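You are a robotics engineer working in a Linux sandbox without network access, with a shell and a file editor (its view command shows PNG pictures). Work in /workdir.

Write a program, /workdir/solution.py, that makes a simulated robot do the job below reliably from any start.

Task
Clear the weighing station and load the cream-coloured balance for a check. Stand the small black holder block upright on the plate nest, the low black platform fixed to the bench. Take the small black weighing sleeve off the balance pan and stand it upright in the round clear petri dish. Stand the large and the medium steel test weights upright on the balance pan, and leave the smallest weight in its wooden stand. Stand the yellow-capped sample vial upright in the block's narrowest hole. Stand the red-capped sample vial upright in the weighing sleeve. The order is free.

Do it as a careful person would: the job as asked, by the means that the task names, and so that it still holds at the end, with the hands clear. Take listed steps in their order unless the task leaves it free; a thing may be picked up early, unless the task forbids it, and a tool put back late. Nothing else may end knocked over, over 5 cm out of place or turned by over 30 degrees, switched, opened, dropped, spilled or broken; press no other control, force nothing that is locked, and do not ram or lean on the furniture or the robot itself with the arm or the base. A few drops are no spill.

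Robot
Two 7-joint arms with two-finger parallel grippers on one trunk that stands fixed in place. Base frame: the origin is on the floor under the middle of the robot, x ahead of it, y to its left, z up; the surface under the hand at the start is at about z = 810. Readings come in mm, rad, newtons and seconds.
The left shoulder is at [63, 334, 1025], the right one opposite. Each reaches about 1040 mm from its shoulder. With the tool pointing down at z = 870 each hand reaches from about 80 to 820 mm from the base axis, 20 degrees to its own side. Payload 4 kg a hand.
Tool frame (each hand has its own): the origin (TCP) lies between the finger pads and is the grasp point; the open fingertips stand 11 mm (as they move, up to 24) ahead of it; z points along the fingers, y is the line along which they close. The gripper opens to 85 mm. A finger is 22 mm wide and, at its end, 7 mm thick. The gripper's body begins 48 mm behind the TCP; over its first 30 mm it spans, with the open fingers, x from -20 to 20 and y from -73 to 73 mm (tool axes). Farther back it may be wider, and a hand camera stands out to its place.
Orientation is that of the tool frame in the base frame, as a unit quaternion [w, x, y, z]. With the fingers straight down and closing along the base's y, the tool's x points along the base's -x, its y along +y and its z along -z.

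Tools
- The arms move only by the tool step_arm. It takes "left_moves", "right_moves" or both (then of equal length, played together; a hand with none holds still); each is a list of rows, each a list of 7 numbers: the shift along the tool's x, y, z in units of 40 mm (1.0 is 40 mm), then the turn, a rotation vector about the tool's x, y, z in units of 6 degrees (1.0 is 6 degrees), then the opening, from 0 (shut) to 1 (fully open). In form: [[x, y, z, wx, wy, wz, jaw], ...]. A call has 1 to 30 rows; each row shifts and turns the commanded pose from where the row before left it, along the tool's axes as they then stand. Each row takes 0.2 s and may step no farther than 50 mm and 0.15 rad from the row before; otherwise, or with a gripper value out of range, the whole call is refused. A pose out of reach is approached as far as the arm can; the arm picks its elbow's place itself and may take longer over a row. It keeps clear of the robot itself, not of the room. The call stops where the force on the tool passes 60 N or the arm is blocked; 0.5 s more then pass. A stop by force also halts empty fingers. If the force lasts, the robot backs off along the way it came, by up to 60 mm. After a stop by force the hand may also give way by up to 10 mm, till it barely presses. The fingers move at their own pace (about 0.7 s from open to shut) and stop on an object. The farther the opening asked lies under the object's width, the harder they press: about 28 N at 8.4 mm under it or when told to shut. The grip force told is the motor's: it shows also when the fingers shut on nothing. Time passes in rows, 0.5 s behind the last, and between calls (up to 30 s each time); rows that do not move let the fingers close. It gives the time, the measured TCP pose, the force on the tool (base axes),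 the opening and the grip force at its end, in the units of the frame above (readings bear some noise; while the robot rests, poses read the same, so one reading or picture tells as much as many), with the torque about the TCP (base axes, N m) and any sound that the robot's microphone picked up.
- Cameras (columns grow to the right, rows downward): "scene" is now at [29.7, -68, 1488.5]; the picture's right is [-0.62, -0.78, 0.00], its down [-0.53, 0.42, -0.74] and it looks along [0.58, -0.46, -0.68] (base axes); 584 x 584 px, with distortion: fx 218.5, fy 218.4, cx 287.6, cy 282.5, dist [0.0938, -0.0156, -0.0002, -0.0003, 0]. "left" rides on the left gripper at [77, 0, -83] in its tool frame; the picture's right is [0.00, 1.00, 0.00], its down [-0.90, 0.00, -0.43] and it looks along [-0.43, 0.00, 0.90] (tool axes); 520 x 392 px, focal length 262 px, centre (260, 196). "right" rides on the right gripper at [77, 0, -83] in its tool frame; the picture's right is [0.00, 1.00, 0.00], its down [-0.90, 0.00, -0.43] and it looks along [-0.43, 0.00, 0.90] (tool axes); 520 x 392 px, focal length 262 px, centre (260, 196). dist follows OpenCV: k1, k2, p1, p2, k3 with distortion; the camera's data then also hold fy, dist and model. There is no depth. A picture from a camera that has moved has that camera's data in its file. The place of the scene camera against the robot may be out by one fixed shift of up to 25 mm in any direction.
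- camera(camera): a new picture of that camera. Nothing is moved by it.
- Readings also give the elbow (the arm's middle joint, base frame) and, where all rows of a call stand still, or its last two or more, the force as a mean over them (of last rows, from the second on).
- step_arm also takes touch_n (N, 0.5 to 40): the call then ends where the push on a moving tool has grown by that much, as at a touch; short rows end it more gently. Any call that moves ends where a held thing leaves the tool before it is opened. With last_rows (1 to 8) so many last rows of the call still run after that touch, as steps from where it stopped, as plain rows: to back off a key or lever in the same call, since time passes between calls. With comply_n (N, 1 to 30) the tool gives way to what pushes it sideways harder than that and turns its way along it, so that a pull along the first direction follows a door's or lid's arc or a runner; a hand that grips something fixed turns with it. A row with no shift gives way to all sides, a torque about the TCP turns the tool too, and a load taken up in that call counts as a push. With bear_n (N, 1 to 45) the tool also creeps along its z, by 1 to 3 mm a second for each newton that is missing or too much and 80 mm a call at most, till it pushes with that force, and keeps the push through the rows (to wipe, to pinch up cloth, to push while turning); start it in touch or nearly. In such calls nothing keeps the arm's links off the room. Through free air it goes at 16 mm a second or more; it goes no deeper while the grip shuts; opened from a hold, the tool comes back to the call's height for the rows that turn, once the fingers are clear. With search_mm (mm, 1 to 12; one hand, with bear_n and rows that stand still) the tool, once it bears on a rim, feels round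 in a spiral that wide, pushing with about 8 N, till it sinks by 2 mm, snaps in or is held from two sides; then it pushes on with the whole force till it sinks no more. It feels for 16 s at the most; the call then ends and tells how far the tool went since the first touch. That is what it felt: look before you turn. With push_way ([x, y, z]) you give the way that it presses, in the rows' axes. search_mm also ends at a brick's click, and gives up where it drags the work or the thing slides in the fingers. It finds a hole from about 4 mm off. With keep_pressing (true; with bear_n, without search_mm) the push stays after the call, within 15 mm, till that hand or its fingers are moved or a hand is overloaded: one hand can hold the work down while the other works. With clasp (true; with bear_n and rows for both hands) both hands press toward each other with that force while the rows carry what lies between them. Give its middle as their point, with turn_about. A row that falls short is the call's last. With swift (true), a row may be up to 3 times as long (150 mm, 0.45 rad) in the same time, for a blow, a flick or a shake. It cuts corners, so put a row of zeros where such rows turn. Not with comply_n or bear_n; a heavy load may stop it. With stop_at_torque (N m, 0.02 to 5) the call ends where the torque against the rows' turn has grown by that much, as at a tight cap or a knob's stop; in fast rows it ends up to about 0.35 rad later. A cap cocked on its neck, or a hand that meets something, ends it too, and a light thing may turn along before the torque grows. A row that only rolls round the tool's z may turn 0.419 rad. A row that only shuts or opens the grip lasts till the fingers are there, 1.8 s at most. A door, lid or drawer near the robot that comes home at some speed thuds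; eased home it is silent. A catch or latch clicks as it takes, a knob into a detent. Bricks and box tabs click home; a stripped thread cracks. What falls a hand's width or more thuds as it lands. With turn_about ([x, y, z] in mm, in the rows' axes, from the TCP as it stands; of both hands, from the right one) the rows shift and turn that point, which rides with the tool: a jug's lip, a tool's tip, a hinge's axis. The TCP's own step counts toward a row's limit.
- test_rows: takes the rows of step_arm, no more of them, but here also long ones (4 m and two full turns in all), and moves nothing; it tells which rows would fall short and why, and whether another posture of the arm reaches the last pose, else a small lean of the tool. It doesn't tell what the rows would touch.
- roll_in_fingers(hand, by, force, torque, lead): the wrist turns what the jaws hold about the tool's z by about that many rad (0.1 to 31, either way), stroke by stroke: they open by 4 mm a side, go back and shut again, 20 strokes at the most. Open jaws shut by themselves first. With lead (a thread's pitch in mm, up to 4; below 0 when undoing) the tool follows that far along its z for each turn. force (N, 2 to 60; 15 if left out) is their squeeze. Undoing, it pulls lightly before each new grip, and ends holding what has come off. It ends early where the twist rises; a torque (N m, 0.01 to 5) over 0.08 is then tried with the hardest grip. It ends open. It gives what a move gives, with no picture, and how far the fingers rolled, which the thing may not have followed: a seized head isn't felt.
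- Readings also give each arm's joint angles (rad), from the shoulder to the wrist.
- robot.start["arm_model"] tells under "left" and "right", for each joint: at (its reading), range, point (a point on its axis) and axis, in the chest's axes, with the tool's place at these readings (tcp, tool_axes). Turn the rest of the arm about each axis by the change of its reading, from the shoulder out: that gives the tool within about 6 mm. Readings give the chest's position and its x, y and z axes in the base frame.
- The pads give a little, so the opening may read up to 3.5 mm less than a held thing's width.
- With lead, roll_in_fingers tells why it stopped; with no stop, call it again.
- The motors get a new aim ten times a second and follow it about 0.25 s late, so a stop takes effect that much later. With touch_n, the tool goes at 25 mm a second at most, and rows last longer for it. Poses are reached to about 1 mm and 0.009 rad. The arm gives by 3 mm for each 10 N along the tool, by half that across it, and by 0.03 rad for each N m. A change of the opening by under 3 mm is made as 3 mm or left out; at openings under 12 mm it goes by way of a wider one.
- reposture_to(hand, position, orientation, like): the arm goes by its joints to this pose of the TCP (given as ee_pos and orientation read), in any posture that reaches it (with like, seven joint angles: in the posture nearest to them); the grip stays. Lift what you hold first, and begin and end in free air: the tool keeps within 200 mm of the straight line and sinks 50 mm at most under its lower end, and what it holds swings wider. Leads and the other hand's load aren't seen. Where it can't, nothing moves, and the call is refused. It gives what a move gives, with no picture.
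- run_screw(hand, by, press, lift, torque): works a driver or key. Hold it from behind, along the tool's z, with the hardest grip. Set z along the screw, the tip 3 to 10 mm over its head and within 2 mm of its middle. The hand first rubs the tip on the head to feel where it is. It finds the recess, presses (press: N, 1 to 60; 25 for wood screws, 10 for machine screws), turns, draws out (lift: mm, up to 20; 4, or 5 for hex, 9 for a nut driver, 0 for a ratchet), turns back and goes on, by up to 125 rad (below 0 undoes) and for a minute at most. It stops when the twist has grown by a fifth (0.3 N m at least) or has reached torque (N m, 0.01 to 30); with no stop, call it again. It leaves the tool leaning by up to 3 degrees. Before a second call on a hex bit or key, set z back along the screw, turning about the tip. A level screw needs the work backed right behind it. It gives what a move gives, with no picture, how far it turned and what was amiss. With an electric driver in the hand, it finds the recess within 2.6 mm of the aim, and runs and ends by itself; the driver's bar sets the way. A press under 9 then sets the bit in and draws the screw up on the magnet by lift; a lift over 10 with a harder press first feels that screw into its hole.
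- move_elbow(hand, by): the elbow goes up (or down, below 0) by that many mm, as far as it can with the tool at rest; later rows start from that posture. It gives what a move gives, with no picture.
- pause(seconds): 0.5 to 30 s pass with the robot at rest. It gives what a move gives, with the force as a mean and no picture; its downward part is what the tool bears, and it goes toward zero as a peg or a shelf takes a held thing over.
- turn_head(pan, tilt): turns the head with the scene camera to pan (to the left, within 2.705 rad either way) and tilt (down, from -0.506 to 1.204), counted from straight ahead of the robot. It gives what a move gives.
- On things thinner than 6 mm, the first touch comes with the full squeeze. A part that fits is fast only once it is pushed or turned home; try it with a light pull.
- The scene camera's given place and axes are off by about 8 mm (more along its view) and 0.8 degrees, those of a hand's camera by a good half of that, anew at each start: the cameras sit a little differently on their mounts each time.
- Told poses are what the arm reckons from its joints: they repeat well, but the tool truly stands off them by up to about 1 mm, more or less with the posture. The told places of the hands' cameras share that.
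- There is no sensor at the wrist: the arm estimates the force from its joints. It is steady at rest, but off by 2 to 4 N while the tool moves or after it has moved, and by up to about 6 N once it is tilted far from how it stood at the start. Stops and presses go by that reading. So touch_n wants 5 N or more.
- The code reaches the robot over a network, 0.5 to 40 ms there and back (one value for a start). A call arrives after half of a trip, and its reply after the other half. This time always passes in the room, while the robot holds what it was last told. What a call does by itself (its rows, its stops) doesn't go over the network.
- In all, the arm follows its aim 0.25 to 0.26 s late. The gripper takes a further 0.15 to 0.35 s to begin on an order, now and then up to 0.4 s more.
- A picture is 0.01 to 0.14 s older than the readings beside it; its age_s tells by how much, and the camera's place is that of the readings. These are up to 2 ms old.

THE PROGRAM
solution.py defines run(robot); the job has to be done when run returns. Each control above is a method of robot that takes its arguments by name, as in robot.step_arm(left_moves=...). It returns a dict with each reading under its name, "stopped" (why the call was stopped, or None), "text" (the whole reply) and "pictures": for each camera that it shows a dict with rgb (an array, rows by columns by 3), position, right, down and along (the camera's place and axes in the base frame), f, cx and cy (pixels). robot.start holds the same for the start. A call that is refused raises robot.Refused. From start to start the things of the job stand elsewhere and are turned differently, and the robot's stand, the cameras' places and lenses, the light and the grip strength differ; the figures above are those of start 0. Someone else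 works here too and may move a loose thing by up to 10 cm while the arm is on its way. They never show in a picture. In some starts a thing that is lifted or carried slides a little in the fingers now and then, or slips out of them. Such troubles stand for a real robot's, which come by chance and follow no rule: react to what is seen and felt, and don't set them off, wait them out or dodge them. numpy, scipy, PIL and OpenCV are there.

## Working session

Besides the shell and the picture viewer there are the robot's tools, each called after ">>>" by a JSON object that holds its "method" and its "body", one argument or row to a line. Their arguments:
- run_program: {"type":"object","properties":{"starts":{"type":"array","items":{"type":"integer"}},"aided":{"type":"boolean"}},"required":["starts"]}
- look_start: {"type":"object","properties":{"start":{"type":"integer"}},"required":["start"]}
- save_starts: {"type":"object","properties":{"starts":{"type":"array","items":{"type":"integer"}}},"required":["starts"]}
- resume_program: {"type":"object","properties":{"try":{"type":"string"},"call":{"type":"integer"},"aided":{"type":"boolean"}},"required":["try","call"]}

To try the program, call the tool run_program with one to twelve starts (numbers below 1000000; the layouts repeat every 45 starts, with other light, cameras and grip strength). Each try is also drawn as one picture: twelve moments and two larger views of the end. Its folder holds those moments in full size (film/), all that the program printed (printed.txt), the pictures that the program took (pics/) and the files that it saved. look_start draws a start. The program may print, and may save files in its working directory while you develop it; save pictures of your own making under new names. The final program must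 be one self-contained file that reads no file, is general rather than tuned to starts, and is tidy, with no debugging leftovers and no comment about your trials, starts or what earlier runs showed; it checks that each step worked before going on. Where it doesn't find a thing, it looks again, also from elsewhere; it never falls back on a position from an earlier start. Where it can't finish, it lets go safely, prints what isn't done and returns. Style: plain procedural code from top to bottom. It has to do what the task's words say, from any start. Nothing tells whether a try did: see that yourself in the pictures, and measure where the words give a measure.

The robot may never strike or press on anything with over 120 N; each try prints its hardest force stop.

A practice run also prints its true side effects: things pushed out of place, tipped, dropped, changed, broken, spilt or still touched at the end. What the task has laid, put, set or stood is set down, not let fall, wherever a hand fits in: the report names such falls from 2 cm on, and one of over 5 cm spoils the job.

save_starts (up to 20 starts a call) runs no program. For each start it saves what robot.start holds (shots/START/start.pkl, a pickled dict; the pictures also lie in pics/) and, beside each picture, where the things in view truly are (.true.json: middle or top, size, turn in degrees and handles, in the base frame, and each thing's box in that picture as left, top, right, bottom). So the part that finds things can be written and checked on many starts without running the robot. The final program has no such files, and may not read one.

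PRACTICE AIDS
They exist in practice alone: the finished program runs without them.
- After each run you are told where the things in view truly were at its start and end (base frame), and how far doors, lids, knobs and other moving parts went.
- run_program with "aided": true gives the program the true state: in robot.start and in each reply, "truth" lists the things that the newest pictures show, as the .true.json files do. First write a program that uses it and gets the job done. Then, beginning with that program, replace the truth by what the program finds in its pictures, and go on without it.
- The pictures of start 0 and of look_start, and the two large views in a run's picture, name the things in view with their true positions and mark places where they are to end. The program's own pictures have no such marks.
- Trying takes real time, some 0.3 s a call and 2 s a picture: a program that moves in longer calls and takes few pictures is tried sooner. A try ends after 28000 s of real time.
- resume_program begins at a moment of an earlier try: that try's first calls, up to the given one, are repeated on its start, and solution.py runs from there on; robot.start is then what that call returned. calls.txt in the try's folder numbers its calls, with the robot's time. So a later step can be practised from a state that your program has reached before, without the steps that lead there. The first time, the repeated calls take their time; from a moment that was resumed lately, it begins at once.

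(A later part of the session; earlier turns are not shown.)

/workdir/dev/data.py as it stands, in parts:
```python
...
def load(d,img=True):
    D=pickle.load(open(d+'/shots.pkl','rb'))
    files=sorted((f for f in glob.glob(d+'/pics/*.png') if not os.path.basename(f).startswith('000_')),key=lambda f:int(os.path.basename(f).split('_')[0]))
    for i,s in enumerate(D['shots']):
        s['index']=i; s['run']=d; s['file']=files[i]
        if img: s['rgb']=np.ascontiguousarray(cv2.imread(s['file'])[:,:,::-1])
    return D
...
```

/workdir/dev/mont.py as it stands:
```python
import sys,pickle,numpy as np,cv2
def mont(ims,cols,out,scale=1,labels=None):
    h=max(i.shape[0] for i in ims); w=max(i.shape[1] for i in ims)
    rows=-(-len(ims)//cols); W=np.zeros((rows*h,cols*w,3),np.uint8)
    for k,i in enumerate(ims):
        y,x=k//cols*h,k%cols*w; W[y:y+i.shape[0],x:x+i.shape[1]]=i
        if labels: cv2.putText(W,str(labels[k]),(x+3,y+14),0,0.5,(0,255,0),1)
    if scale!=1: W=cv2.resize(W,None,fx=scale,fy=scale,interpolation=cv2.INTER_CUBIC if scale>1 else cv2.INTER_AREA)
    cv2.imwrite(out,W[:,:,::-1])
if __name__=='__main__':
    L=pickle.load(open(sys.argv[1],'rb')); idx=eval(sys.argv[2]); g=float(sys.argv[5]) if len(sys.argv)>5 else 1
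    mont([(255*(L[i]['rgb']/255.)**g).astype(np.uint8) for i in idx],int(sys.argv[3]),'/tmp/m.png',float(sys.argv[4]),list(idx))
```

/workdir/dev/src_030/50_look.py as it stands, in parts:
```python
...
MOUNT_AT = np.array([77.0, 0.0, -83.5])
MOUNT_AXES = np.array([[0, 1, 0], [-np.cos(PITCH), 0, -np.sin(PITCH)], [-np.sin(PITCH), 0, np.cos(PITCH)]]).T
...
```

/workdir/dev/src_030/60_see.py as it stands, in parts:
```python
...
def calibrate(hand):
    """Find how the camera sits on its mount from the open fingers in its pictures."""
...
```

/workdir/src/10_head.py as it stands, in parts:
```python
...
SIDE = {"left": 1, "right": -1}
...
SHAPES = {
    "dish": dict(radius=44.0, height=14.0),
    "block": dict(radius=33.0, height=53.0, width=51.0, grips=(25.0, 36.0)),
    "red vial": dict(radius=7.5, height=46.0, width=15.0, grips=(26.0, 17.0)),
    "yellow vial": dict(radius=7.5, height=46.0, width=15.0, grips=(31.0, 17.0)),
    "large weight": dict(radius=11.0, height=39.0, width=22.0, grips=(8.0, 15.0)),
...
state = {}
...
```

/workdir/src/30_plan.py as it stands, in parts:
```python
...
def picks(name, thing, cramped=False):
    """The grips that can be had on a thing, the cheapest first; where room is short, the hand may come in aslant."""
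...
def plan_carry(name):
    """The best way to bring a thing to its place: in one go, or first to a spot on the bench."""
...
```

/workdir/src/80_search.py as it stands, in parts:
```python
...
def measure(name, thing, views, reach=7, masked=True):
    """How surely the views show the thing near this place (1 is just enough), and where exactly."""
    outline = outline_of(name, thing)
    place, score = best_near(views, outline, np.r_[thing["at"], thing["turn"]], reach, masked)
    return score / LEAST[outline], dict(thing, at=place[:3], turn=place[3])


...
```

View /workdir/runs/042_start45028/film.png

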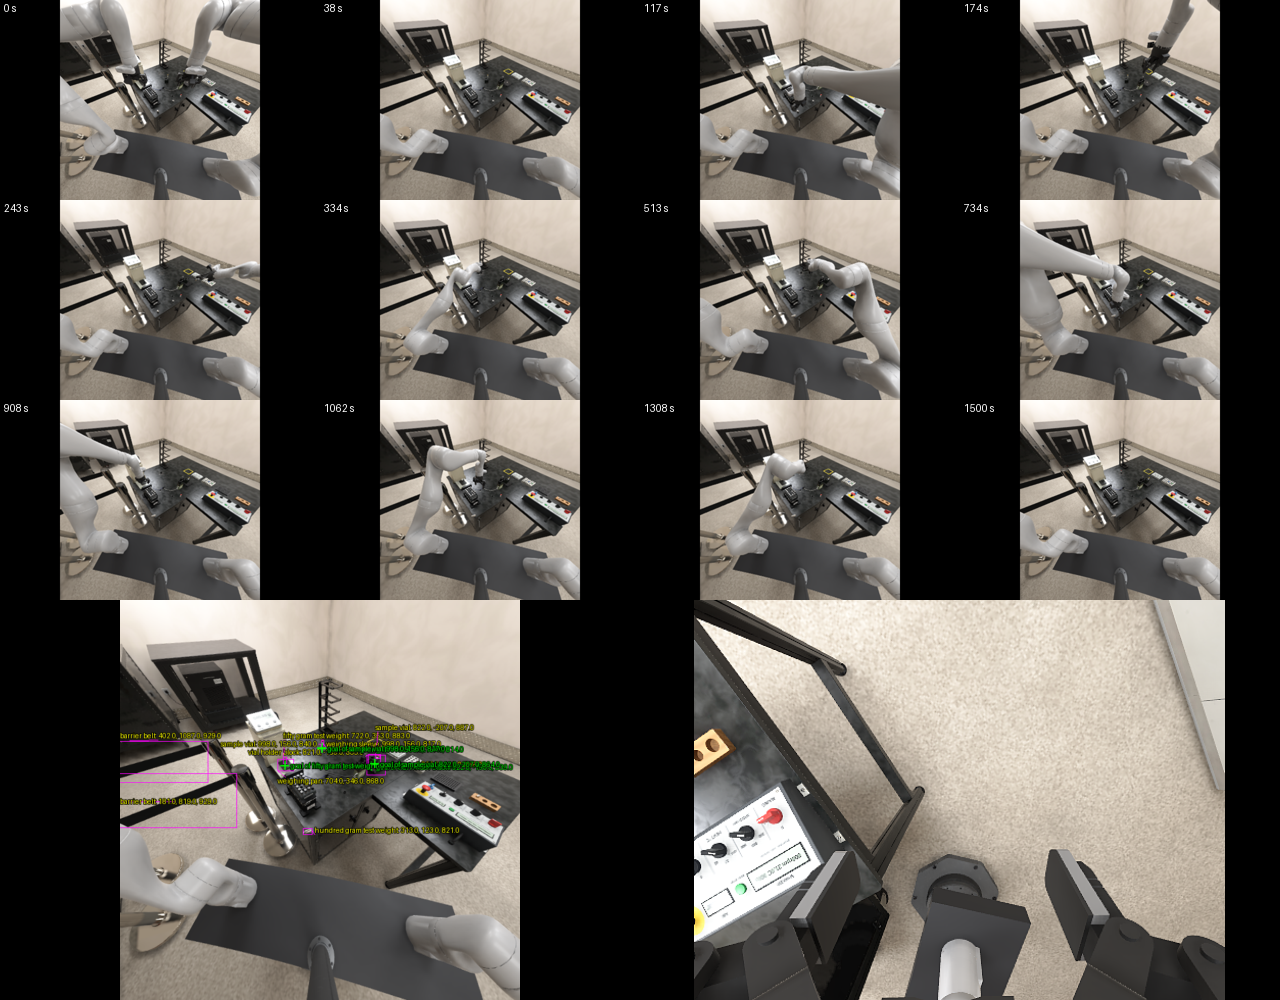

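```bash
cd /workdir; ls runs/042_start45028 runs/042_start45028/pics | head -30; ls runs/042_start45028/pics | wc -l; head -20 runs/042_start45028/calls.txt; cat dev/wrap.py; cat dev/show.py
```

```text
runs/042_start45028:
calls.txt
film
film.png
pics
printed.txt
solution.py

runs/042_start45028/pics:
000_left.json
000_left.png
000_right.json
000_right.png
000_scene.json
000_scene.png
004_left.json
004_left.png
011_left.json
011_left.png
015_right.json
015_right.png
021_right.json
021_right.png
025_right.json
025_right.png
028_right.json
028_right.png
032_right.json
032_right.png
036_right.json
432
1 5.6 s step_arm
2 6.6 s pause
3 6.6 s camera
4 8.9 s step_arm
5 11.2 s step_arm
6 18.9 s reposture_to
7 19.9 s pause
8 19.9 s camera
9 25.3 s step_arm
10 26.3 s pause
11 26.3 s camera
12 29.0 s step_arm
13 30.9 s step_arm
14 33.5 s step_arm
15 34.6 s pause
16 34.6 s camera
17 37.9 s step_arm
18 38.9 s pause
19 38.9 s camera
20 41.4 s step_arm


# ======================= development wrapper
import pickle, time, traceback, types
LOG = open("log.txt", "w"); SHOTS = []; TRUTH = {}
def fmt(a):
    if isinstance(a, (np.ndarray, list, tuple)) and len(a) and not isinstance(a[0], (str, dict)): return str(np.round(np.array(a, float), 1).tolist()).replace(" ", "")
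    if isinstance(a, (float, np.floating)): return "%.2f" % a
    return str(a)
def note(*a):
    print("## t%.0f p%d" % (state["reading"]["time"], len(SHOTS) - 1), *[fmt(x) for x in a], file=LOG, flush=True)
def spy(robot):
    n = [0]
    def hook(name):
        def call(**k):
            n[0] += 1
            try: r = getattr(robot, name)(**k)
            except robot.Refused as e:
                print(n[0], name, "REFUSED", e, file=LOG, flush=True); raise
            if name == "camera":
                SHOTS.append(dict(call=n[0], truth=r.get("truth"), cam=k["camera"]))
                return r
            if name == "pause": return r
            h = k.get("hand") or ("left" if "left_moves" in k else "right")
            rows = k.get(h + "_moves")
            if rows is None or any(any(x[:6]) for x in rows) or len(rows) > 1 or r["stopped"]:
                extra = [l for l in r["text"].split("\n") if not l.startswith(("time", "left", "right", "chest", "head"))]
                print(n[0], name[:4], h[0], len(rows or []), "t%.1f" % r["time"], fmt(r[h + "_ee_pos"]), "F", fmt(r[h + "_contact_force"]), "gap", r[h + "_finger_gap"], r[h + "_grip_force"],
                      "q", fmt(r[h + "_joint angles"]), (r["stopped"] or "")[:110], " | ".join(l for l in extra if not l.startswith("stopped"))[:200], file=LOG, flush=True)
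            return r
        return call
    return types.SimpleNamespace(start=robot.start, Refused=robot.Refused, **{m: hook(m) for m in ("step_arm", "camera", "pause", "reposture_to", "move_elbow", "test_rows")})
_look = look
def look(hand):
    v = _look(hand); SHOTS[-1].update({k: x for k, x in v.items() if k != "rgb"}); v["truth"] = SHOTS[-1]["truth"]; v["index"] = len(SHOTS) - 1
    SHOTS[-1]["time"] = state["reading"]["time"]; SHOTS[-1]["held"] = state["held"] and state["held"]["name"]
    return v
KEY = {'block': 'vial holder block', 'sleeve': 'weighing sleeve', 'large weight': 'hundred gram test weight', 'medium weight': 'fifty gram test weight', 'red vial': 'sample vial', 'yellow vial': 'sample vial', 'dish': 'petri dish'}
def err(name, thing, views):
    c = [t for t in views[-1].get("truth") or [] if t["name"] == KEY[name]]
    if not c: return ""
    m = middle_of(name, thing); t = min(c, key=lambda t: apart(t.get("centre", t.get("top")), m))
    return "err" + fmt(m[:2] - np.array(t.get("centre", t.get("top"))[:2])) + (" tilt %s" % t["tilt"] if t.get("tilt") else "") + (" dturn %.1f" % wrap(thing["turn"] - t["yaw"]) if name == "block" else "")
def traced(fn, before=None, after=None):
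    f = globals()[fn]
    def g(*a, **k):
        if before: note(">", fn, *before(*a, **k))
        r = f(*a, **k)
        if after: note("<", fn, *after(r, *a, **k))
        return r
    globals()[fn] = g
_measure = measure
def measure(name, thing, views, reach=7, masked=True):
    s, t = _measure(name, thing, views, reach, masked)
    if reach == 7 or s > 0.85 and reach == 3: note("  measure", outline_of(name, t), "views", len(views), "r", reach, "sure", s, "bench", to_bench(t["at"]), "shift", t["at"][:2] - thing["at"][:2], err(name, t, views), "" if masked else "in hand")
    return s, t
track.__defaults__ = (measure,)
traced("carry", lambda n, p: (n, p["hand"], "pick", p["pick"], "place", p["place"], "cost", p["cost"], "final", p["final"], "gap", p["gap"]))
traced("pick_up", None, lambda r, n, p: (r, finger_gap(p["hand"])))
traced("set_down", None, lambda r, n, p: (n, "held", bool(state["held"]), finger_gap(p["hand"])))
traced("touch_down", None, lambda r, h, l, *a: (pose_now(h)[2] - l - 10,))
traced("hook_in", None, lambda r, n, p, rim: (r, pose_now(p["hand"])[2] - rim[2]))
traced("forget", lambda n: (n,))
traced("identify", None, lambda r, n, *a: (n, n in state["things"]))
traced("fit_bench", None, lambda r, v: r)
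traced("check_work", lambda: ())
traced("straighten_arm", lambda h: (h,))
traced("search_around", lambda p, n: (to_bench(p), n))
_travel, _route = travel, route
def travel(hand, goal):
    r = _travel(hand, goal)
    if not r: note("TRAVEL FAILED", hand, goal, pose_now(hand))
    return r
def route(hand, start, goal, gap, load=None):
    r = _route(hand, start, goal, gap, load)
    if r is None: note("NO ROUTE", hand, start, goal)
    return r
_run = run
def run(robot):
    t = time.time()
    try: _run(spy(robot))
    except Exception: traceback.print_exc(); traceback.print_exc(file=LOG)
    keep = [{k: x for k, x in s.items() if k in ("call", "truth", "hand", "f", "centre", "at", "axes", "gap", "held", "time", "load")} for s in SHOTS]
    pickle.dump(dict(shots=keep, bench=state["bench"], mount=state["mount"], truth0=robot.start.get("truth")), open("shots.pkl", "wb"))
    print("sim %.0f s, cpu %.0f s, %d pictures, tries %s" % (state["reading"]["time"], time.process_time(), len(SHOTS), "".join(map(str, state["tries"].values()))))
traced("swap_weights", lambda: ())
import sys; sys.path.insert(0,'/workdir/dev')
from data import *; from mont import mont
d=sys.argv[1]; idx=eval(sys.argv[2]); cols=int(sys.argv[3]); sc=float(sys.argv[4]) if len(sys.argv)>4 else 1
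files=sorted((f for f in glob.glob(d+'/pics/*.png') if not os.path.basename(f).startswith('000_')),key=lambda f:int(os.path.basename(f).split('_')[0]))
mont([(255*(cv2.imread(files[i])[:,:,::-1]/255.)**.8).astype(np.uint8) for i in idx],cols,'/tmp/m.png',sc,list(idx))
```

```bash
cd /workdir && for s in 45028 45035; do python3 - <<E
import glob,os,json,numpy as np
d='runs/042_start$s'
files=sorted((f for f in glob.glob(d+'/pics/*.png') if not os.path.basename(f).startswith('000_')),key=lambda f:int(os.path.basename(f).split('_')[0]))
T={l.split()[0]:l.split()[1] for l in open(d+'/calls.txt')}
B={'45028':(822,-190),'45035':(751,-261)}['$s']
out=[]
for i,f in enumerate(files):
    j=json.load(open(f[:-3]+'json')); p=np.array(j['position']); a=np.array(j['along'])
    q=p+a*(825-p[2])/a[2]; q=q[:2]-B; c=.7071
    n=str(int(os.path.basename(f).split('_')[0]))
    out.append(f"{i}:{f.split('_')[-1][0]} t{T.get(n,'')[:-2]} ({c*(q[0]+q[1]):.0f},{c*(q[1]-q[0]):.0f},h{p[2]-810:.0f})")
print(d,' | '.join(out))
E
done
```

```text
runs/042_start45028 0:l t8 (42,532,h484) | 1:l t26 (203,1125,h486) | 2:r t34 (-219,338,h486) | 3:r t42 (-853,64,h488) | 4:r t46 (-642,-309,h502) | 5:r t51 (-156,-137,h505) | 6:r t56 (102,310,h505) | 7:r t59 (-96,491,h320) | 8:r t62 (-71,337,h320) | 9:r t65 (-99,166,h319) | 10:r t68 (-66,-39,h316) | 11:r t73 (103,-111,h292) | 12:r t77 (270,-65,h272) | 13:r t81 (308,118,h272) | 14:r t83 (121,113,h308) | 15:r t118 (111,296,h315) | 16:r t120 (300,295,h292) | 17:r t129 (250,468,h306) | 18:r t132 (82,544,h320) | 19:r t140 (-151,522,h180) | 20:r t148 (-152,522,h231) | 21:r t157 (-141,328,h226) | 22:r t160 (-144,327,h215) | 23:r t173 (264,448,h232) | 24:l t191 (247,462,h238) | 25:r t212 (178,176,h247) | 26:r t214 (209,155,h202) | 27:r t247 (49,8,h231) | 28:r t265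 (275,80,h236) | 29:r t270 (291,69,h190) | 30:r t296 (12,-9,h276) | 31:r t320 (80,-3,h244) | 32:l t337 (320,483,h268) | 33:l t342 (338,497,h224) | 34:l t354 (357,139,h194) | 35:l t386 (399,80,h169) | 36:l t394 (-115,329,h219) | 37:l t398 (-139,295,h176) | 38:l t450 (336,425,h233) | 39:l t469 (-159,556,h214) | 40:l t472 (-117,515,h169) | 41:l t492 (-139,559,h258) | 42:l t499 (-114,547,h269) | 43:l t502 (-137,603,h198) | 44:r t514 (-153,570,h223) | 45:r t517 (-156,575,h211) | 46:r t520 (-134,558,h212) | 47:r t523 (-155,570,h224) | 48:r t526 (-157,575,h211) | 49:r t529 (-142,561,h211) | 50:r t565 (-153,597,h200) | 51:r t573 (-98,492,h320) | 52:r t579 (-69,337,h320) | 53:r t585 (-98,165,h320) | 54:r t587 (-64,-38,h315) | 55:r t597 (105,-110,h291) | 56:r t601 (272,-63,h273) | 57:r t606 (312,121,h273) | 58:r t615 (123,114,h305) | 59:r t618 (110,296,h316) | 60:r t621 (300,297,h292) | 61:r t625 (253,470,h306) | 62:r t630 (80,546,h321) | 63:l t647 (351,571,h220) | 64:l t652 (372,603,h291) | 65:l t662 (-22,179,h230) | 66:l t669 (-8,177,h210) | 67:l t674 (-38,167,h211) | 68:l t679 (-24,176,h231) | 69:l t692 (18,588,h264) | 70:l t695 (53,590,h274) | 71:l t704 (-95,538,h217) | 72:l t706 (-99,535,h219) | 73:l t716 (155,523,h278) | 74:l t724 (167,527,h266) | 75:l t730 (53,582,h222) | 76:l t735 (22,567,h264) | 77:l t740 (294,454,h238) | 78:l t746 (310,441,h221) | 79:l t751 (34,464,h272) | 80:l t756 (57,468,h250) | 81:l t760 (153,470,h226) | 82:l t772 (161,486,h207) | 83:l t776 (135,491,h208) | 84:l t787 (158,516,h278) | 85:l t798 (-86,532,h264) | 86:l t801 (-102,510,h274) | 87:l t805 (-152,591,h199) | 88:l t810 (-132,580,h222) | 89:l t821 (-152,590,h198) | 90:l t824 (-132,580,h222) | 91:l t832 (-168,588,h199) | 92:l t838 (-135,586,h199) | 93:l t843 (24,177,h275) | 94:l t849 (45,174,h237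) | 95:l t857 (-106,240,h230) | 96:r t871 (-124,226,h180) | 97:r t877 (68,297,h223) | 98:r t884 (61,285,h257) | 99:r t889 (-74,134,h281) | 100:r t892 (-74,115,h254) | 101:r t907 (19,86,h283) | 102:r t911 (10,68,h257) | 103:r t915 (-51,136,h232) | 104:r t925 (-38,147,h212) | 105:r t929 (114,384,h280) | 106:r t933 (117,371,h256) | 107:r t935 (12,277,h224) | 108:r t941 (15,297,h256) | 109:r t953 (218,500,h260) | 110:l t960 (213,517,h224) | 111:l t964 (281,577,h278) | 112:l t970 (277,560,h253) | 113:l t980 (226,454,h226) | 114:l t988 (214,468,h215) | 115:l t995 (396,331,h254) | 116:l t998 (381,332,h237) | 117:l t1005 (277,419,h226) | 118:l t1009 (288,404,h210) | 119:l t1013 (319,405,h224) | 120:l t1017 (328,405,h234) | 121:l t1024 (406,83,h238) | 122:l t1028 (384,78,h238) | 123:l t1031 (406,24,h226) | 124:l t1038 (405,22,h226) | 125:l t1042 (412,21,h226) | 126:l t1046 (411,21,h227) | 127:l t1058 (-188,77,h266) | 128:r t1072 (-211,70,h279) | 129:r t1080 (-95,498,h277) | 130:r t1082 (-95,485,h266) | 131:r t1085 (-73,508,h223) | 132:r t1092 (-69,486,h257) | 133:r t1097 (-72,484,h224) | 134:r t1107 (-60,512,h267) | 135:r t1110 (-65,336,h280) | 136:r t1118 (-71,338,h265) | 137:r t1125 (-181,253,h180) | 138:r t1130 (-181,253,h232) | 139:r t1133 (78,339,h231) | 140:l t1149 (91,354,h178) | 141:l t1161 (-72,177,h279) | 142:l t1169 (-59,176,h254) | 143:l t1175 (30,288,h222) | 144:l t1178 (29,289,h209) | 145:l t1183 (-1,222,h222) | 146:l t1187 (12,231,h256) | 147:r t1211 (-61,-43,h280) | 148:r t1213 (-65,-53,h255) | 149:r t1216 (8,-178,h222) | 150:r t1218 (-7,-185,h226) | 151:r t1222 (-57,-177,h222) | 152:r t1225 (-48,-164,h248) | 153:r t1227 (108,-113,h256) | 154:r t1230 (102,-125,h218) | 155:r t1237 (94,-231,h240) | 156:r t1244 (76,-249,h218) | 157:r t1248 (93,-231,h240) | 158:r t1254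 (77,-248,h219) | 159:r t1258 (270,-63,h294) | 160:l t1276 (289,-56,h218) | 161:l t1283 (403,11,h227) | 162:l t1286 (402,13,h227) | 163:l t1288 (410,11,h226) | 164:l t1291 (411,10,h226) | 165:l t1294 (403,-2,h227) | 166:l t1297 (402,-4,h225) | 167:l t1303 (410,-4,h227) | 168:l t1305 (412,-4,h226) | 169:l t1307 (327,133,h254) | 170:l t1310 (316,126,h217) | 171:l t1314 (397,26,h226) | 172:l t1317 (397,25,h226) | 173:l t1322 (403,25,h226) | 174:l t1326 (401,24,h226) | 175:l t1333 (143,127,h265) | 176:l t1340 (161,126,h238) | 177:l t1344 (130,314,h278) | 178:l t1350 (117,301,h254) | 179:l t1357 (218,418,h225) | 180:l t1364 (207,433,h216) | 181:l t1366 (215,414,h226) | 182:l t1369 (203,430,h215) | 183:l t1371 (314,310,h274) | 184:l t1375 (305,294,h238) | 185:l t1383 (416,381,h247) | 186:l t1385 (416,381,h247) | 187:l t1390 (416,381,h246) | 188:l t1395 (418,381,h248) | 189:l t1401 (324,403,h223) | 190:l t1403 (336,406,h234) | 191:l t1407 (263,489,h279) | 192:l t1416 (255,470,h254) | 193:l t1424 (329,510,h223) | 194:l t1430 (345,526,h315) | 195:l t1432 (238,530,h225) | 196:l t1436 (225,542,h216) | 197:l t1439 (121,566,h278) | 198:l t1445 (79,537,h250) | 199:l t1454 (225,531,h225) | 200:l t1461 (210,544,h216) | 201:l t1464 (223,532,h226) | 202:l t1469 (209,544,h215) | 203:l t1486 (-160,194,h234) | 204:l t1492 (-177,187,h189) | 205:l t (364,132,h211) | 206:l t (409,64,h196) | 207:l t (356,142,h231) | 208:l t (339,138,h247) | 209:r t (-24,6,h258) | 210:r t (-8,-5,h238) | 211:r t (312,455,h245) | 212:l t (299,468,h261)
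runs/042_start45035 0:l t9 (99,511,h485) | 1:l t20 (304,1122,h484) | 2:r t26 (-123,323,h486) | 3:r t35 (-752,69,h486) | 4:r t39 (-539,-310,h503) | 5:r t44 (-55,-134,h504) | 6:r t48 (205,309,h504) | 7:r t53 (-101,498,h314) | 8:r t57 (-68,346,h320) | 9:r t61 (-97,169,h319) | 10:r t65 (-63,-37,h321) | 11:r t67 (105,-112,h305) | 12:r t71 (273,-65,h292) | 13:r t75 (317,128,h293) | 14:r t78 (123,115,h315) | 15:r t112 (110,298,h320) | 16:r t116 (303,295,h306) | 17:r t126 (252,470,h315) | 18:r t131 (81,535,h319) | 19:r t139 (-150,431,h179) | 20:r t146 (-139,412,h232) | 21:r t151 (-168,491,h215) | 22:r t155 (-152,474,h227) | 23:r t163 (291,459,h236) | 24:r t169 (313,465,h212) | 25:r t174 (318,461,h274) | 26:r t181 (353,462,h229) | 27:r t195 (216,121,h178) | 28:r t214 (276,96,h174) | 29:r t231 (183,265,h241) | 30:r t236 (215,275,h195) | 31:r t256 (228,116,h217) | 32:r t295 (283,94,h201) | 33:l t316 (-135,435,h230) | 34:l t318 (-106,406,h185) | 35:l t354 (338,427,h242) | 36:l t366 (-127,503,h216) | 37:l t372 (-167,478,h171) | 38:l t383 (-138,520,h258) | 39:l t387 (-121,500,h274) | 40:l t395 (-99,431,h225) | 41:l t400 (-88,436,h202) | 42:r t416 (416,179,h240) | 43:r t422 (434,164,h198) | 44:r t462 (72,45,h226) | 45:r t474 (289,-104,h236) | 46:r t481 (305,-116,h190) | 47:r t493 (6,16,h277) | 48:r t524 (71,40,h244) | 49:l t540 (-107,426,h216) | 50:l t545 (-73,393,h171) | 51:l t560 (259,499,h272) | 52:l t564 (291,501,h259) | 53:l t574 (230,475,h223) | 54:l t583 (219,488,h213) | 55:l t585 (204,459,h214) | 56:l t589 (260,502,h205) | 57:l t591 (229,474,h224) | 58:l t595 (219,489,h214) | 59:l t598 (205,459,h213) | 60:l t602 (260,504,h205) | 61:l t604 (-67,537,h302) | 62:l t639 (-40,362,h319) | 63:l t646 (-67,182,h319) | 64:l t655 (-32,-31,h290) | 65:r t679 (110,-106,h306) | 66:r t687 (276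,-62,h292) | 67:r t690 (317,129,h291) | 68:r t697 (125,115,h316) | 69:r t699 (113,298,h319) | 70:r t706 (301,298,h306) | 71:r t711 (252,471,h316) | 72:r t714 (80,538,h319) | 73:r t722 (-34,174,h227) | 74:r t726 (-25,188,h260) | 75:r t733 (-45,156,h262) | 76:l t748 (3,177,h260) | 77:l t751 (375,577,h280) | 78:l t758 (390,547,h256) | 79:l t764 (20,586,h262) | 80:l t775 (59,586,h274) | 81:l t781 (58,604,h213) | 82:l t785 (73,597,h226) | 83:l t797 (157,525,h271) | 84:l t802 (178,525,h275) | 85:l t806 (226,452,h223) | 86:l t808 (218,467,h214) | 87:l t814 (228,446,h223) | 88:l t818 (218,461,h214) | 89:l t828 (39,464,h274) | 90:l t831 (19,454,h250) | 91:l t835 (124,520,h273) | 92:l t838 (144,523,h276) | 93:l t842 (124,522,h272) | 94:l t846 (146,523,h276) | 95:l t849 (-77,533,h263) | 96:l t857 (-51,509,h273) | 97:l t870 (-63,489,h226) | 98:l t877 (-47,510,h270) | 99:l t885 (-58,525,h226) | 100:l t894 (-45,540,h270) | 101:l t902 (27,177,h278) | 102:l t906 (42,176,h254) | 103:l t915 (84,293,h226) | 104:l t918 (82,296,h214) | 105:l t923 (99,292,h208) | 106:l t933 (99,304,h254) | 107:l t940 (-23,186,h220) | 108:l t944 (-8,193,h254) | 109:l t948 (-50,146,h276) | 110:r t964 (-74,118,h267) | 111:r t972 (-34,167,h227) | 112:r t980 (-24,185,h261) | 113:l t993 (1,179,h211) | 114:l t1004 (-42,176,h237) | 115:l t1009 (-156,234,h226) | 116:r t1021 (-179,227,h216) | 117:r t1025 (115,385,h279) | 118:r t1035 (123,366,h256) | 119:r t1042 (110,482,h287) | 120:l t1060 (111,484,h202) | 121:l t1076 (35,286,h220) | 122:l t1082 (34,285,h208) | 123:l t1090 (284,580,h278) | 124:l t1095 (276,560,h268) | 125:l t1104 (302,453,h236) | 126:l t1112 (319,443,h220) | 127:l t1116 (270,534,h224) | 128:l t1122 (264,554,h215) | 129:l t1133 (397,334,h254) | 130:r t1147 (395,322,h219) | 131:r t1152 (309,440,h234) | 132:r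 t1160 (320,447,h216) | 133:r t1164 (396,71,h239) | 134:l t1179 (410,90,h314) | 135:l t1189 (262,122,h214) | 136:r t1202 (248,100,h216) | 137:r t1207 (-208,73,h280) | 138:r t1212 (-194,77,h267) | 139:r t1219 (-268,-63,h281) | 140:r t1227 (-275,-81,h198) | 141:r t1231 (-269,42,h280) | 142:r t1239 (-277,25,h199) | 143:r t1249 (-99,499,h273) | 144:r t1254 (-84,483,h268) | 145:r t1261 (-66,338,h279) | 146:r t1266 (-58,350,h268) | 147:r t1269 (81,296,h228) | 148:r t1274 (78,296,h215) | 149:l t1290 (107,311,h208) | 150:l t1295 (76,306,h253) | 151:l t1302 (90,354,h227) | 152:l t1307 (89,356,h214) | 153:l t1314 (-69,178,h278) | 154:l t1318 (-57,173,h254) | 155:l t1322 (2,234,h226) | 156:r t1340 (-13,232,h215) | 157:r t1345 (-22,207,h198) | 158:r t1350 (3,237,h209) | 159:r t1353 (-27,198,h222) | 160:r t1364 (-31,174,h265) | 161:r t1372 (-57,-40,h279) | 162:r t1378 (-64,-57,h255) | 163:r t1386 (6,45,h256) | 164:r t1395 (11,22,h237) | 165:r t1397 (-16,-181,h224) | 166:r t1409 (1,-167,h244) | 167:r t1417 (112,-112,h268) | 168:r t1419 (129,-102,h240) | 169:r t1423 (170,-169,h255) | 170:r t1426 (181,-155,h217) | 171:r t1438 (160,-184,h216) | 172:r t1446 (173,-171,h256) | 173:r t1453 (171,-169,h255) | 174:r t1459 (181,-155,h216) | 175:r t1472 (160,-184,h218) | 176:r t1480 (171,-172,h254) | 177:r t1484 (278,-65,h256) | 178:r t (288,-53,h218) | 179:r t (395,-1,h244) | 180:r t (396,-2,h244) | 181:l t (411,17,h243) | 182:l t (415,18,h243) | 183:l t (234,134,h250) | 184:l t (247,135,h215) | 185:l t (-9,17,h292) | 186:r t (-18,34,h255) | 187:r t (306,456,h258) | 188:l t (291,470,h265)
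```

```bash
cd /workdir && python3 dev/show.py runs/042_start45028 "[19,39,40,41,43,44,45,46,50]" 3 1
```

```text
(no output)
```

View /tmp/m.png

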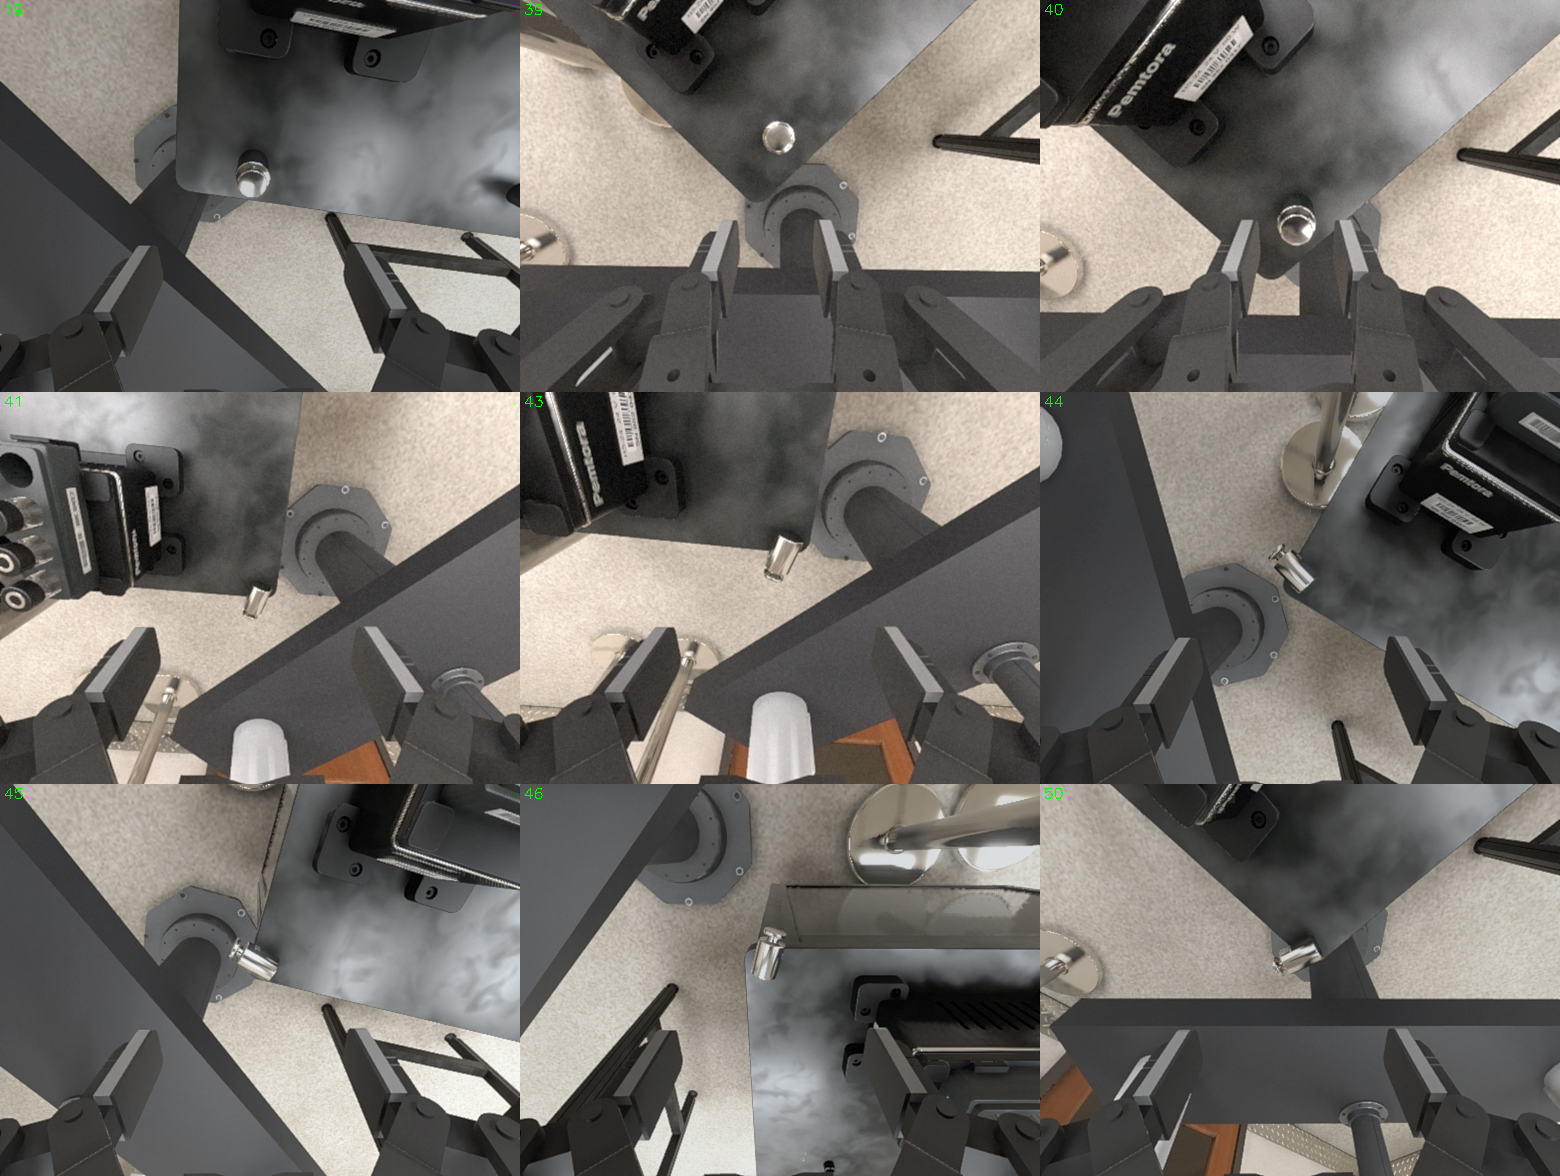

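```bash
cd /workdir && python3 dev/show.py runs/042_start45035 "[49,50,51,52,53,54,55,56,86]" 3 1
```

```text
(no output)
```

View /tmp/m.png

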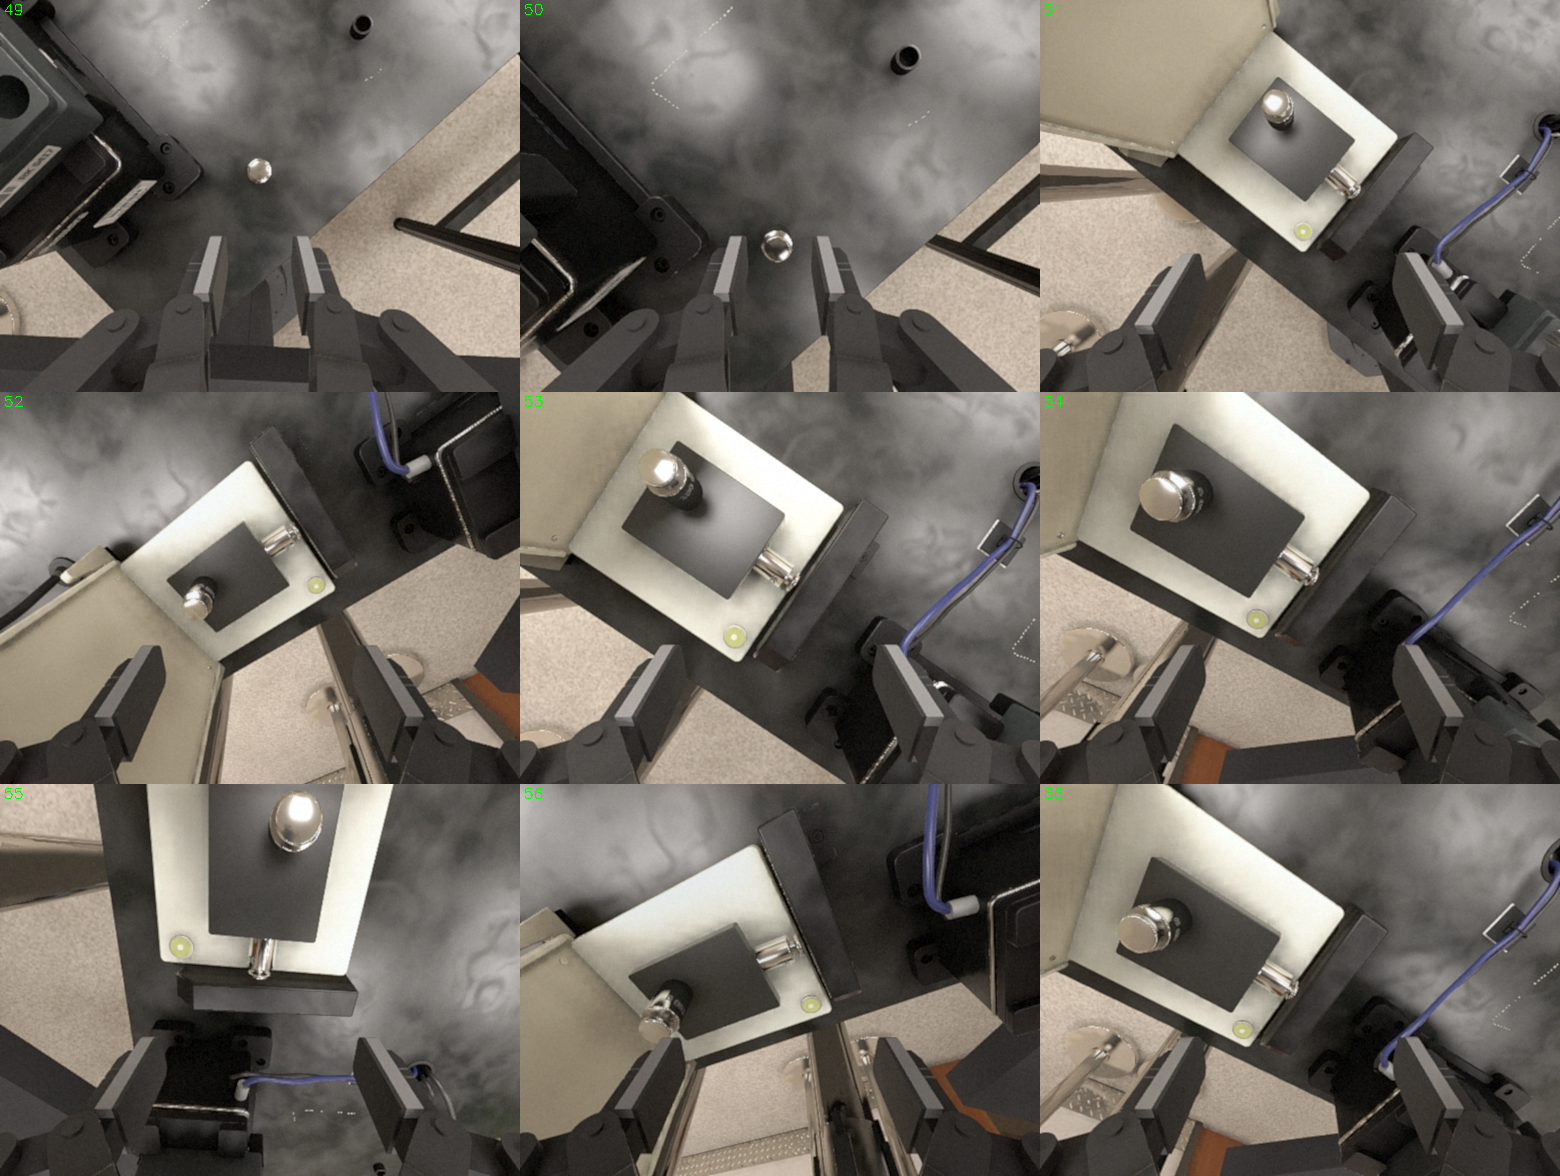

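```bash
cd /workdir && cat dev/data.py | head -40; cat runs/042_start45035/pics/$(ls runs/042_start45035/pics | grep json | sed -n 50p); cat > dev/fin.py <<'E'
import sys,json; exec(open('/workdir/dev/off.py').read())
def setup_final(d,bench):
    files=sorted((f for f in glob.glob(d+'/pics/*.png') if not os.path.basename(f).startswith('000_')),key=lambda f:int(os.path.basename(f).split('_')[0]))
    V=[]
    for f in files:
        j=json.load(open(f[:-3]+'json')); h='left' if 'left' in os.path.basename(f) else 'right'
        C=np.array([j['right'],j['down'],j['along']]).T; A=C@MOUNT_AXES.T; u,_,w=np.linalg.svd(A); A=u@w
        V.append(dict(hand=h,rgb=np.ascontiguousarray(cv2.imread(f)[:,:,::-1]),f=j['f'],centre=np.array([j['cx'],j['cy']]),axes=A,at=np.array(j['position'])-A@MOUNT_AT,gap=85.2,load=None,call=int(os.path.basename(f).split('_')[0])))
    state.clear(); state.update({'bench':np.array(bench,float),'mount':{},'things':{},'held':None,'failed':[],'parked':{'left':False,'right':False},'finger views':{},'lost':{},'doubts':{},'tries':dict.fromkeys(SHAPES,0)})
    for h in SIDE:
        state['finger views'][h]=[v for v in V[:19] if v['hand']==h]; calibrate(h)
    return V
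E
cat > /tmp/t1.py <<'E'
exec(open('/workdir/dev/fin.py').read())
V=setup_final('runs/042_start45028',[822,-190,45]); print(state['mount'])
for idx in ([41,42],[43,44],[45,46],[43,44,45,46],[47,48],[49,50],[87,88],[89,90]):
    best=[]
    for turn in np.arange(0,360,15):
        best.append(measure('large weight',dict(at=np.array([313,123,810.]),turn=turn,lying=True),[V[i] for i in idx],7))
    s,t=max(best,key=lambda b:b[0]); print(idx,round(s,2),t['at'],t['turn'])
    if idx==[43,44,45,46]: T=t
state['things']['large weight']=T
print(len(picks('large weight',T)),len(picks('large weight',T,True)),plan_carry('large weight'))
V=setup_final('runs/042_start45035',[751,-261,45])
for z in (856,850,846,842):
  for idx in ([51,52],[53,54],[55,56],[53,54,55,56]):
    best=[]
    for turn in np.arange(180,270,15):
        best.append(measure('medium weight',dict(at=np.array([594,234,z*1.]),turn=turn,lying=True),[V[i] for i in idx],7))
    s,t=max(best,key=lambda b:b[0]); print(z,idx,round(s,2),t['at'],t['turn'])
E
python3 /tmp/t1.py
```

```text
import pickle,glob,numpy as np,cv2,os
def load(d,img=True):
    D=pickle.load(open(d+'/shots.pkl','rb'))
    files=sorted((f for f in glob.glob(d+'/pics/*.png') if not os.path.basename(f).startswith('000_')),key=lambda f:int(os.path.basename(f).split('_')[0]))
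    for i,s in enumerate(D['shots']):
        s['index']=i; s['run']=d; s['file']=files[i]
        if img: s['rgb']=np.ascontiguousarray(cv2.imread(s['file'])[:,:,::-1])
    return D
KEY={'block':'vial holder block','sleeve':'weighing sleeve','large weight':'hundred gram test weight','medium weight':'fifty gram test weight','red vial':'sample vial','yellow vial':'sample vial'}
def inhand(d):
    D=load(d,False); last=None; out=[]
    for s in D['shots']:
        if s['held']:
            c=[t for t in s['truth'] if t['name']==KEY[s['held']]]
            if not c: continue
            t=min(c,key=lambda t:np.linalg.norm(np.array(t.get('centre',t.get('top')))-s['at']))
            o=s['axes'].T@(np.array(t.get('centre',t.get('top')))-s['at'])
            if last is None or last[0]!=s['held']: last=(s['held'],o)
            if np.linalg.norm(o-last[1])>1.9 or t.get('tilt',0)>1: out.append((s['index'],s['held'],np.round(o-last[1],1).tolist(),t.get('tilt')))
        else: last=None
    return out
if __name__=='__main__':
    import sys
    for d in sys.argv[1:]: print(d,inhand(d)[:12])
{"position": [956.0, -146.8, 1000.3], "right": [0.1999, -0.9799, -0.0026], "down": [-0.8613, -0.1744, -0.4772], "along": [0.4672, 0.0976, -0.8788], "f": 261.6, "cx": 260.0, "cy": 196.0, "age_s": 0.041}{'left': array([ 1.29,  4.72,  7.44,  0.77,  0.17, -0.07]), 'right': array([ 2.44, -0.71, -1.54, -0.13,  0.44,  0.4 ])}
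[41, 42] 1.34 [316.25 122.75 810.  ] 117.375
[43, 44] 1.08 [314.75 124.   810.  ] 111.75
[45, 46] 1.55 [311.38 123.25 810.  ] 120.375
[43, 44, 45, 46] 1.18 [309.5  122.38 810.  ] 112.5
[47, 48] 1.29 [314.12 124.75 810.  ] 112.875
[49, 50] 1.17 [313.75 124.88 810.  ] 126.375
[87, 88] 1.09 [315.75 123.75 810.  ] 115.125
[89, 90] 1.16 [315.88 123.38 810.  ] 116.25
8 895 {'headings': array([112.5]), 'width': 22.0, 'gap': 31.0, 'tilt': -30, 'hold': array([ 5.21,  0.  , 30.23]), 'slant': 0, 'turn': 0, 'place_tilt': 60, 'place_hold': array([-17.18,   0.  ,  30.46]), 'lying': False, 'cost': np.float64(5.493640449544279), 'risk': inf, 'hand': 'right', 'pick': array([305.44, 132.17, 838.78, 112.5 , -30.  ]), 'place': array([765.64, 196.64, 840.11,  67.31,  60.  ]), 'target': array([772.5 , 213.05, 810.  ]), 'final': False}
856 [51, 52] 1.41 [596.62 233.   856.  ] 219.375
856 [53, 54] 1.14 [595.25 236.25 856.  ] 224.25
856 [55, 56] 0.81 [601.12 228.12 856.  ] 206.25
856 [53, 54, 55, 56] 0.77 [601.62 232.38 856.  ] 200.25
850 [51, 52] 1.33 [596.75 232.75 850.  ] 219.0
850 [53, 54] 1.19 [593.62 236.12 850.  ] 222.75
850 [55, 56] 1.11 [596.75 232.38 850.  ] 220.5
850 [53, 54, 55, 56] 1.13 [597.38 231.88 850.  ] 219.75
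846 [51, 52] 1.39 [594.12 236.12 846.  ] 225.0
846 [53, 54] 1.3 [595.38 234.62 846.  ] 215.25
846 [55, 56] 1.38 [596.   233.25 846.  ] 226.875
846 [53, 54, 55, 56] 1.29 [597.   232.25 846.  ] 217.875
842 [51, 52] 1.47 [593.75 236.12 842.  ] 224.625
842 [53, 54] 1.46 [594.75 234.5  842.  ] 216.75
842 [55, 56] 1.14 [593.25 234.38 842.  ] 233.625
842 [53, 54, 55, 56] 1.18 [594.25 235.   842.  ] 223.875
```

```bash
cd /workdir && cat dev/lw.py; echo ------; cat dev/lw2.py; ls -la dev/lw.pkl; ls runs | wc -l; du -sh runs; ls runs | cut -d_ -f1 | uniq -c | tr '\n' ' '; df -h /workdir | tail -1
```

```text
exec(open('/workdir/dev/off.py').read())
import pickle,os
# gather episodes of lying weights: (run, name, true centre, view indices)
out=[]
for d in sorted(glob.glob('/workdir/runs/0[12]*_start*')):
    if not os.path.exists(d+'/shots.pkl'): continue
    D=pickle.load(open(d+'/shots.pkl','rb')); eps={}
    for i,s in enumerate(D['shots']):
        for t in s.get('truth') or []:
            n=NAMES.get(t['name'])
            if n and 'weight' in n and t.get('tilt',0)>70 and s.get('held')!=n and 'at' in s:
                c=np.array(t['centre']); 
                if np.linalg.norm(c-s['at'])>330: continue
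                k=next((k for k in eps if k[0]==n and np.linalg.norm(np.array(k[1])-c)<1.5),(n,tuple(c)))
                eps.setdefault(k,[]).append(i)
    for k,v in eps.items():
        if len(v)>=2: out.append((d,k[0],k[1],v)); print(os.path.basename(d),k[0][:3],k[1][2],len(v),end='; ')
pickle.dump(out,open('/tmp/lw.pkl','wb'))
------
exec(open('/workdir/dev/off.py').read())
import pickle,os
eps=pickle.load(open('/tmp/lw.pkl','rb')); out=[]; ims=[]; lab=[]; cur=None
for d,n,c,idx in eps:
    if d!=cur: V=setup(d); cur=d
    c=np.array(c); p=np.r_[c[:2],c[2]-SHAPES[n]['radius']]
    W=[]
    for i in idx:
        v=V[i]; eye,axes=camera_of(v); uv=pixels(v,eye,axes,c)
        if 30<uv[0]<490 and 30<uv[1]<360 and np.linalg.norm(eye-c)<330 and open_area(v)[int(uv[1]),int(uv[0])] and not hidden(eye,c[None])[0] and all(np.linalg.norm(eye-camera_of(w)[0])>15 for w in W): W.append(v)
    if len(W)<2: continue
    S=[(match(W,'lying '+n,np.array([[*p,a]]),0.8)[0],a) for a in range(0,360,3)]; a=max(S)[1]
    if 'start19' in d: a=max(s for s in S if abs(wrap(s[1]+35))<25)[1]
    out.append(dict(d=d,n=n,p=p,turn=a,idx=[v['index'] for v in W])); print(os.path.basename(d),n,a,len(W),'%.2f'%(max(S)[0]/.34))
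    W.sort(key=lambda v:np.linalg.norm(camera_of(v)[0]-c))
    for v in (W*4)[:4]:
        eye,axes=camera_of(v); B=outline_axes('lying '+n,np.array([a]),(eye-c)[None])[0]; h=SHAPES[n]['height']
        x,y=np.meshgrid(np.linspace(-.8*h,.8*h,160),np.linspace(.55*h,-.55*h,110))
        P=c+x[...,None]*B[:,0]+y[...,None]*B[:,1]; ims.append(sample(v['rgb'],pixels(v,eye,axes,P))); lab.append('%d:%d'%(len(out)-1,v['index']))
pickle.dump(out,open('/workdir/dev/lw.pkl','wb'))
mont(ims,8,'/tmp/m.png',1,lab)
-rw-r--r-- 1 agent agent 1793 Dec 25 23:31 dev/lw.pkl
187
4.5G	runs
      1 004       1 005       1 006       1 007       6 008       3 009       4 010       1 011       1 012       1 013       1 014       3 015       6 016       1 017       1 018       6 019      12 020      10 021       4 022       4 023       5 024       6 025       6 026       8 027       8 028       6 029      10 030      10 031      10 032       2 033       1 034       1 035       1 036       1 037       4 038      10 039      10 040      10 041      10 042 /dev/vda        252G  6.6G   75G   9% /
```

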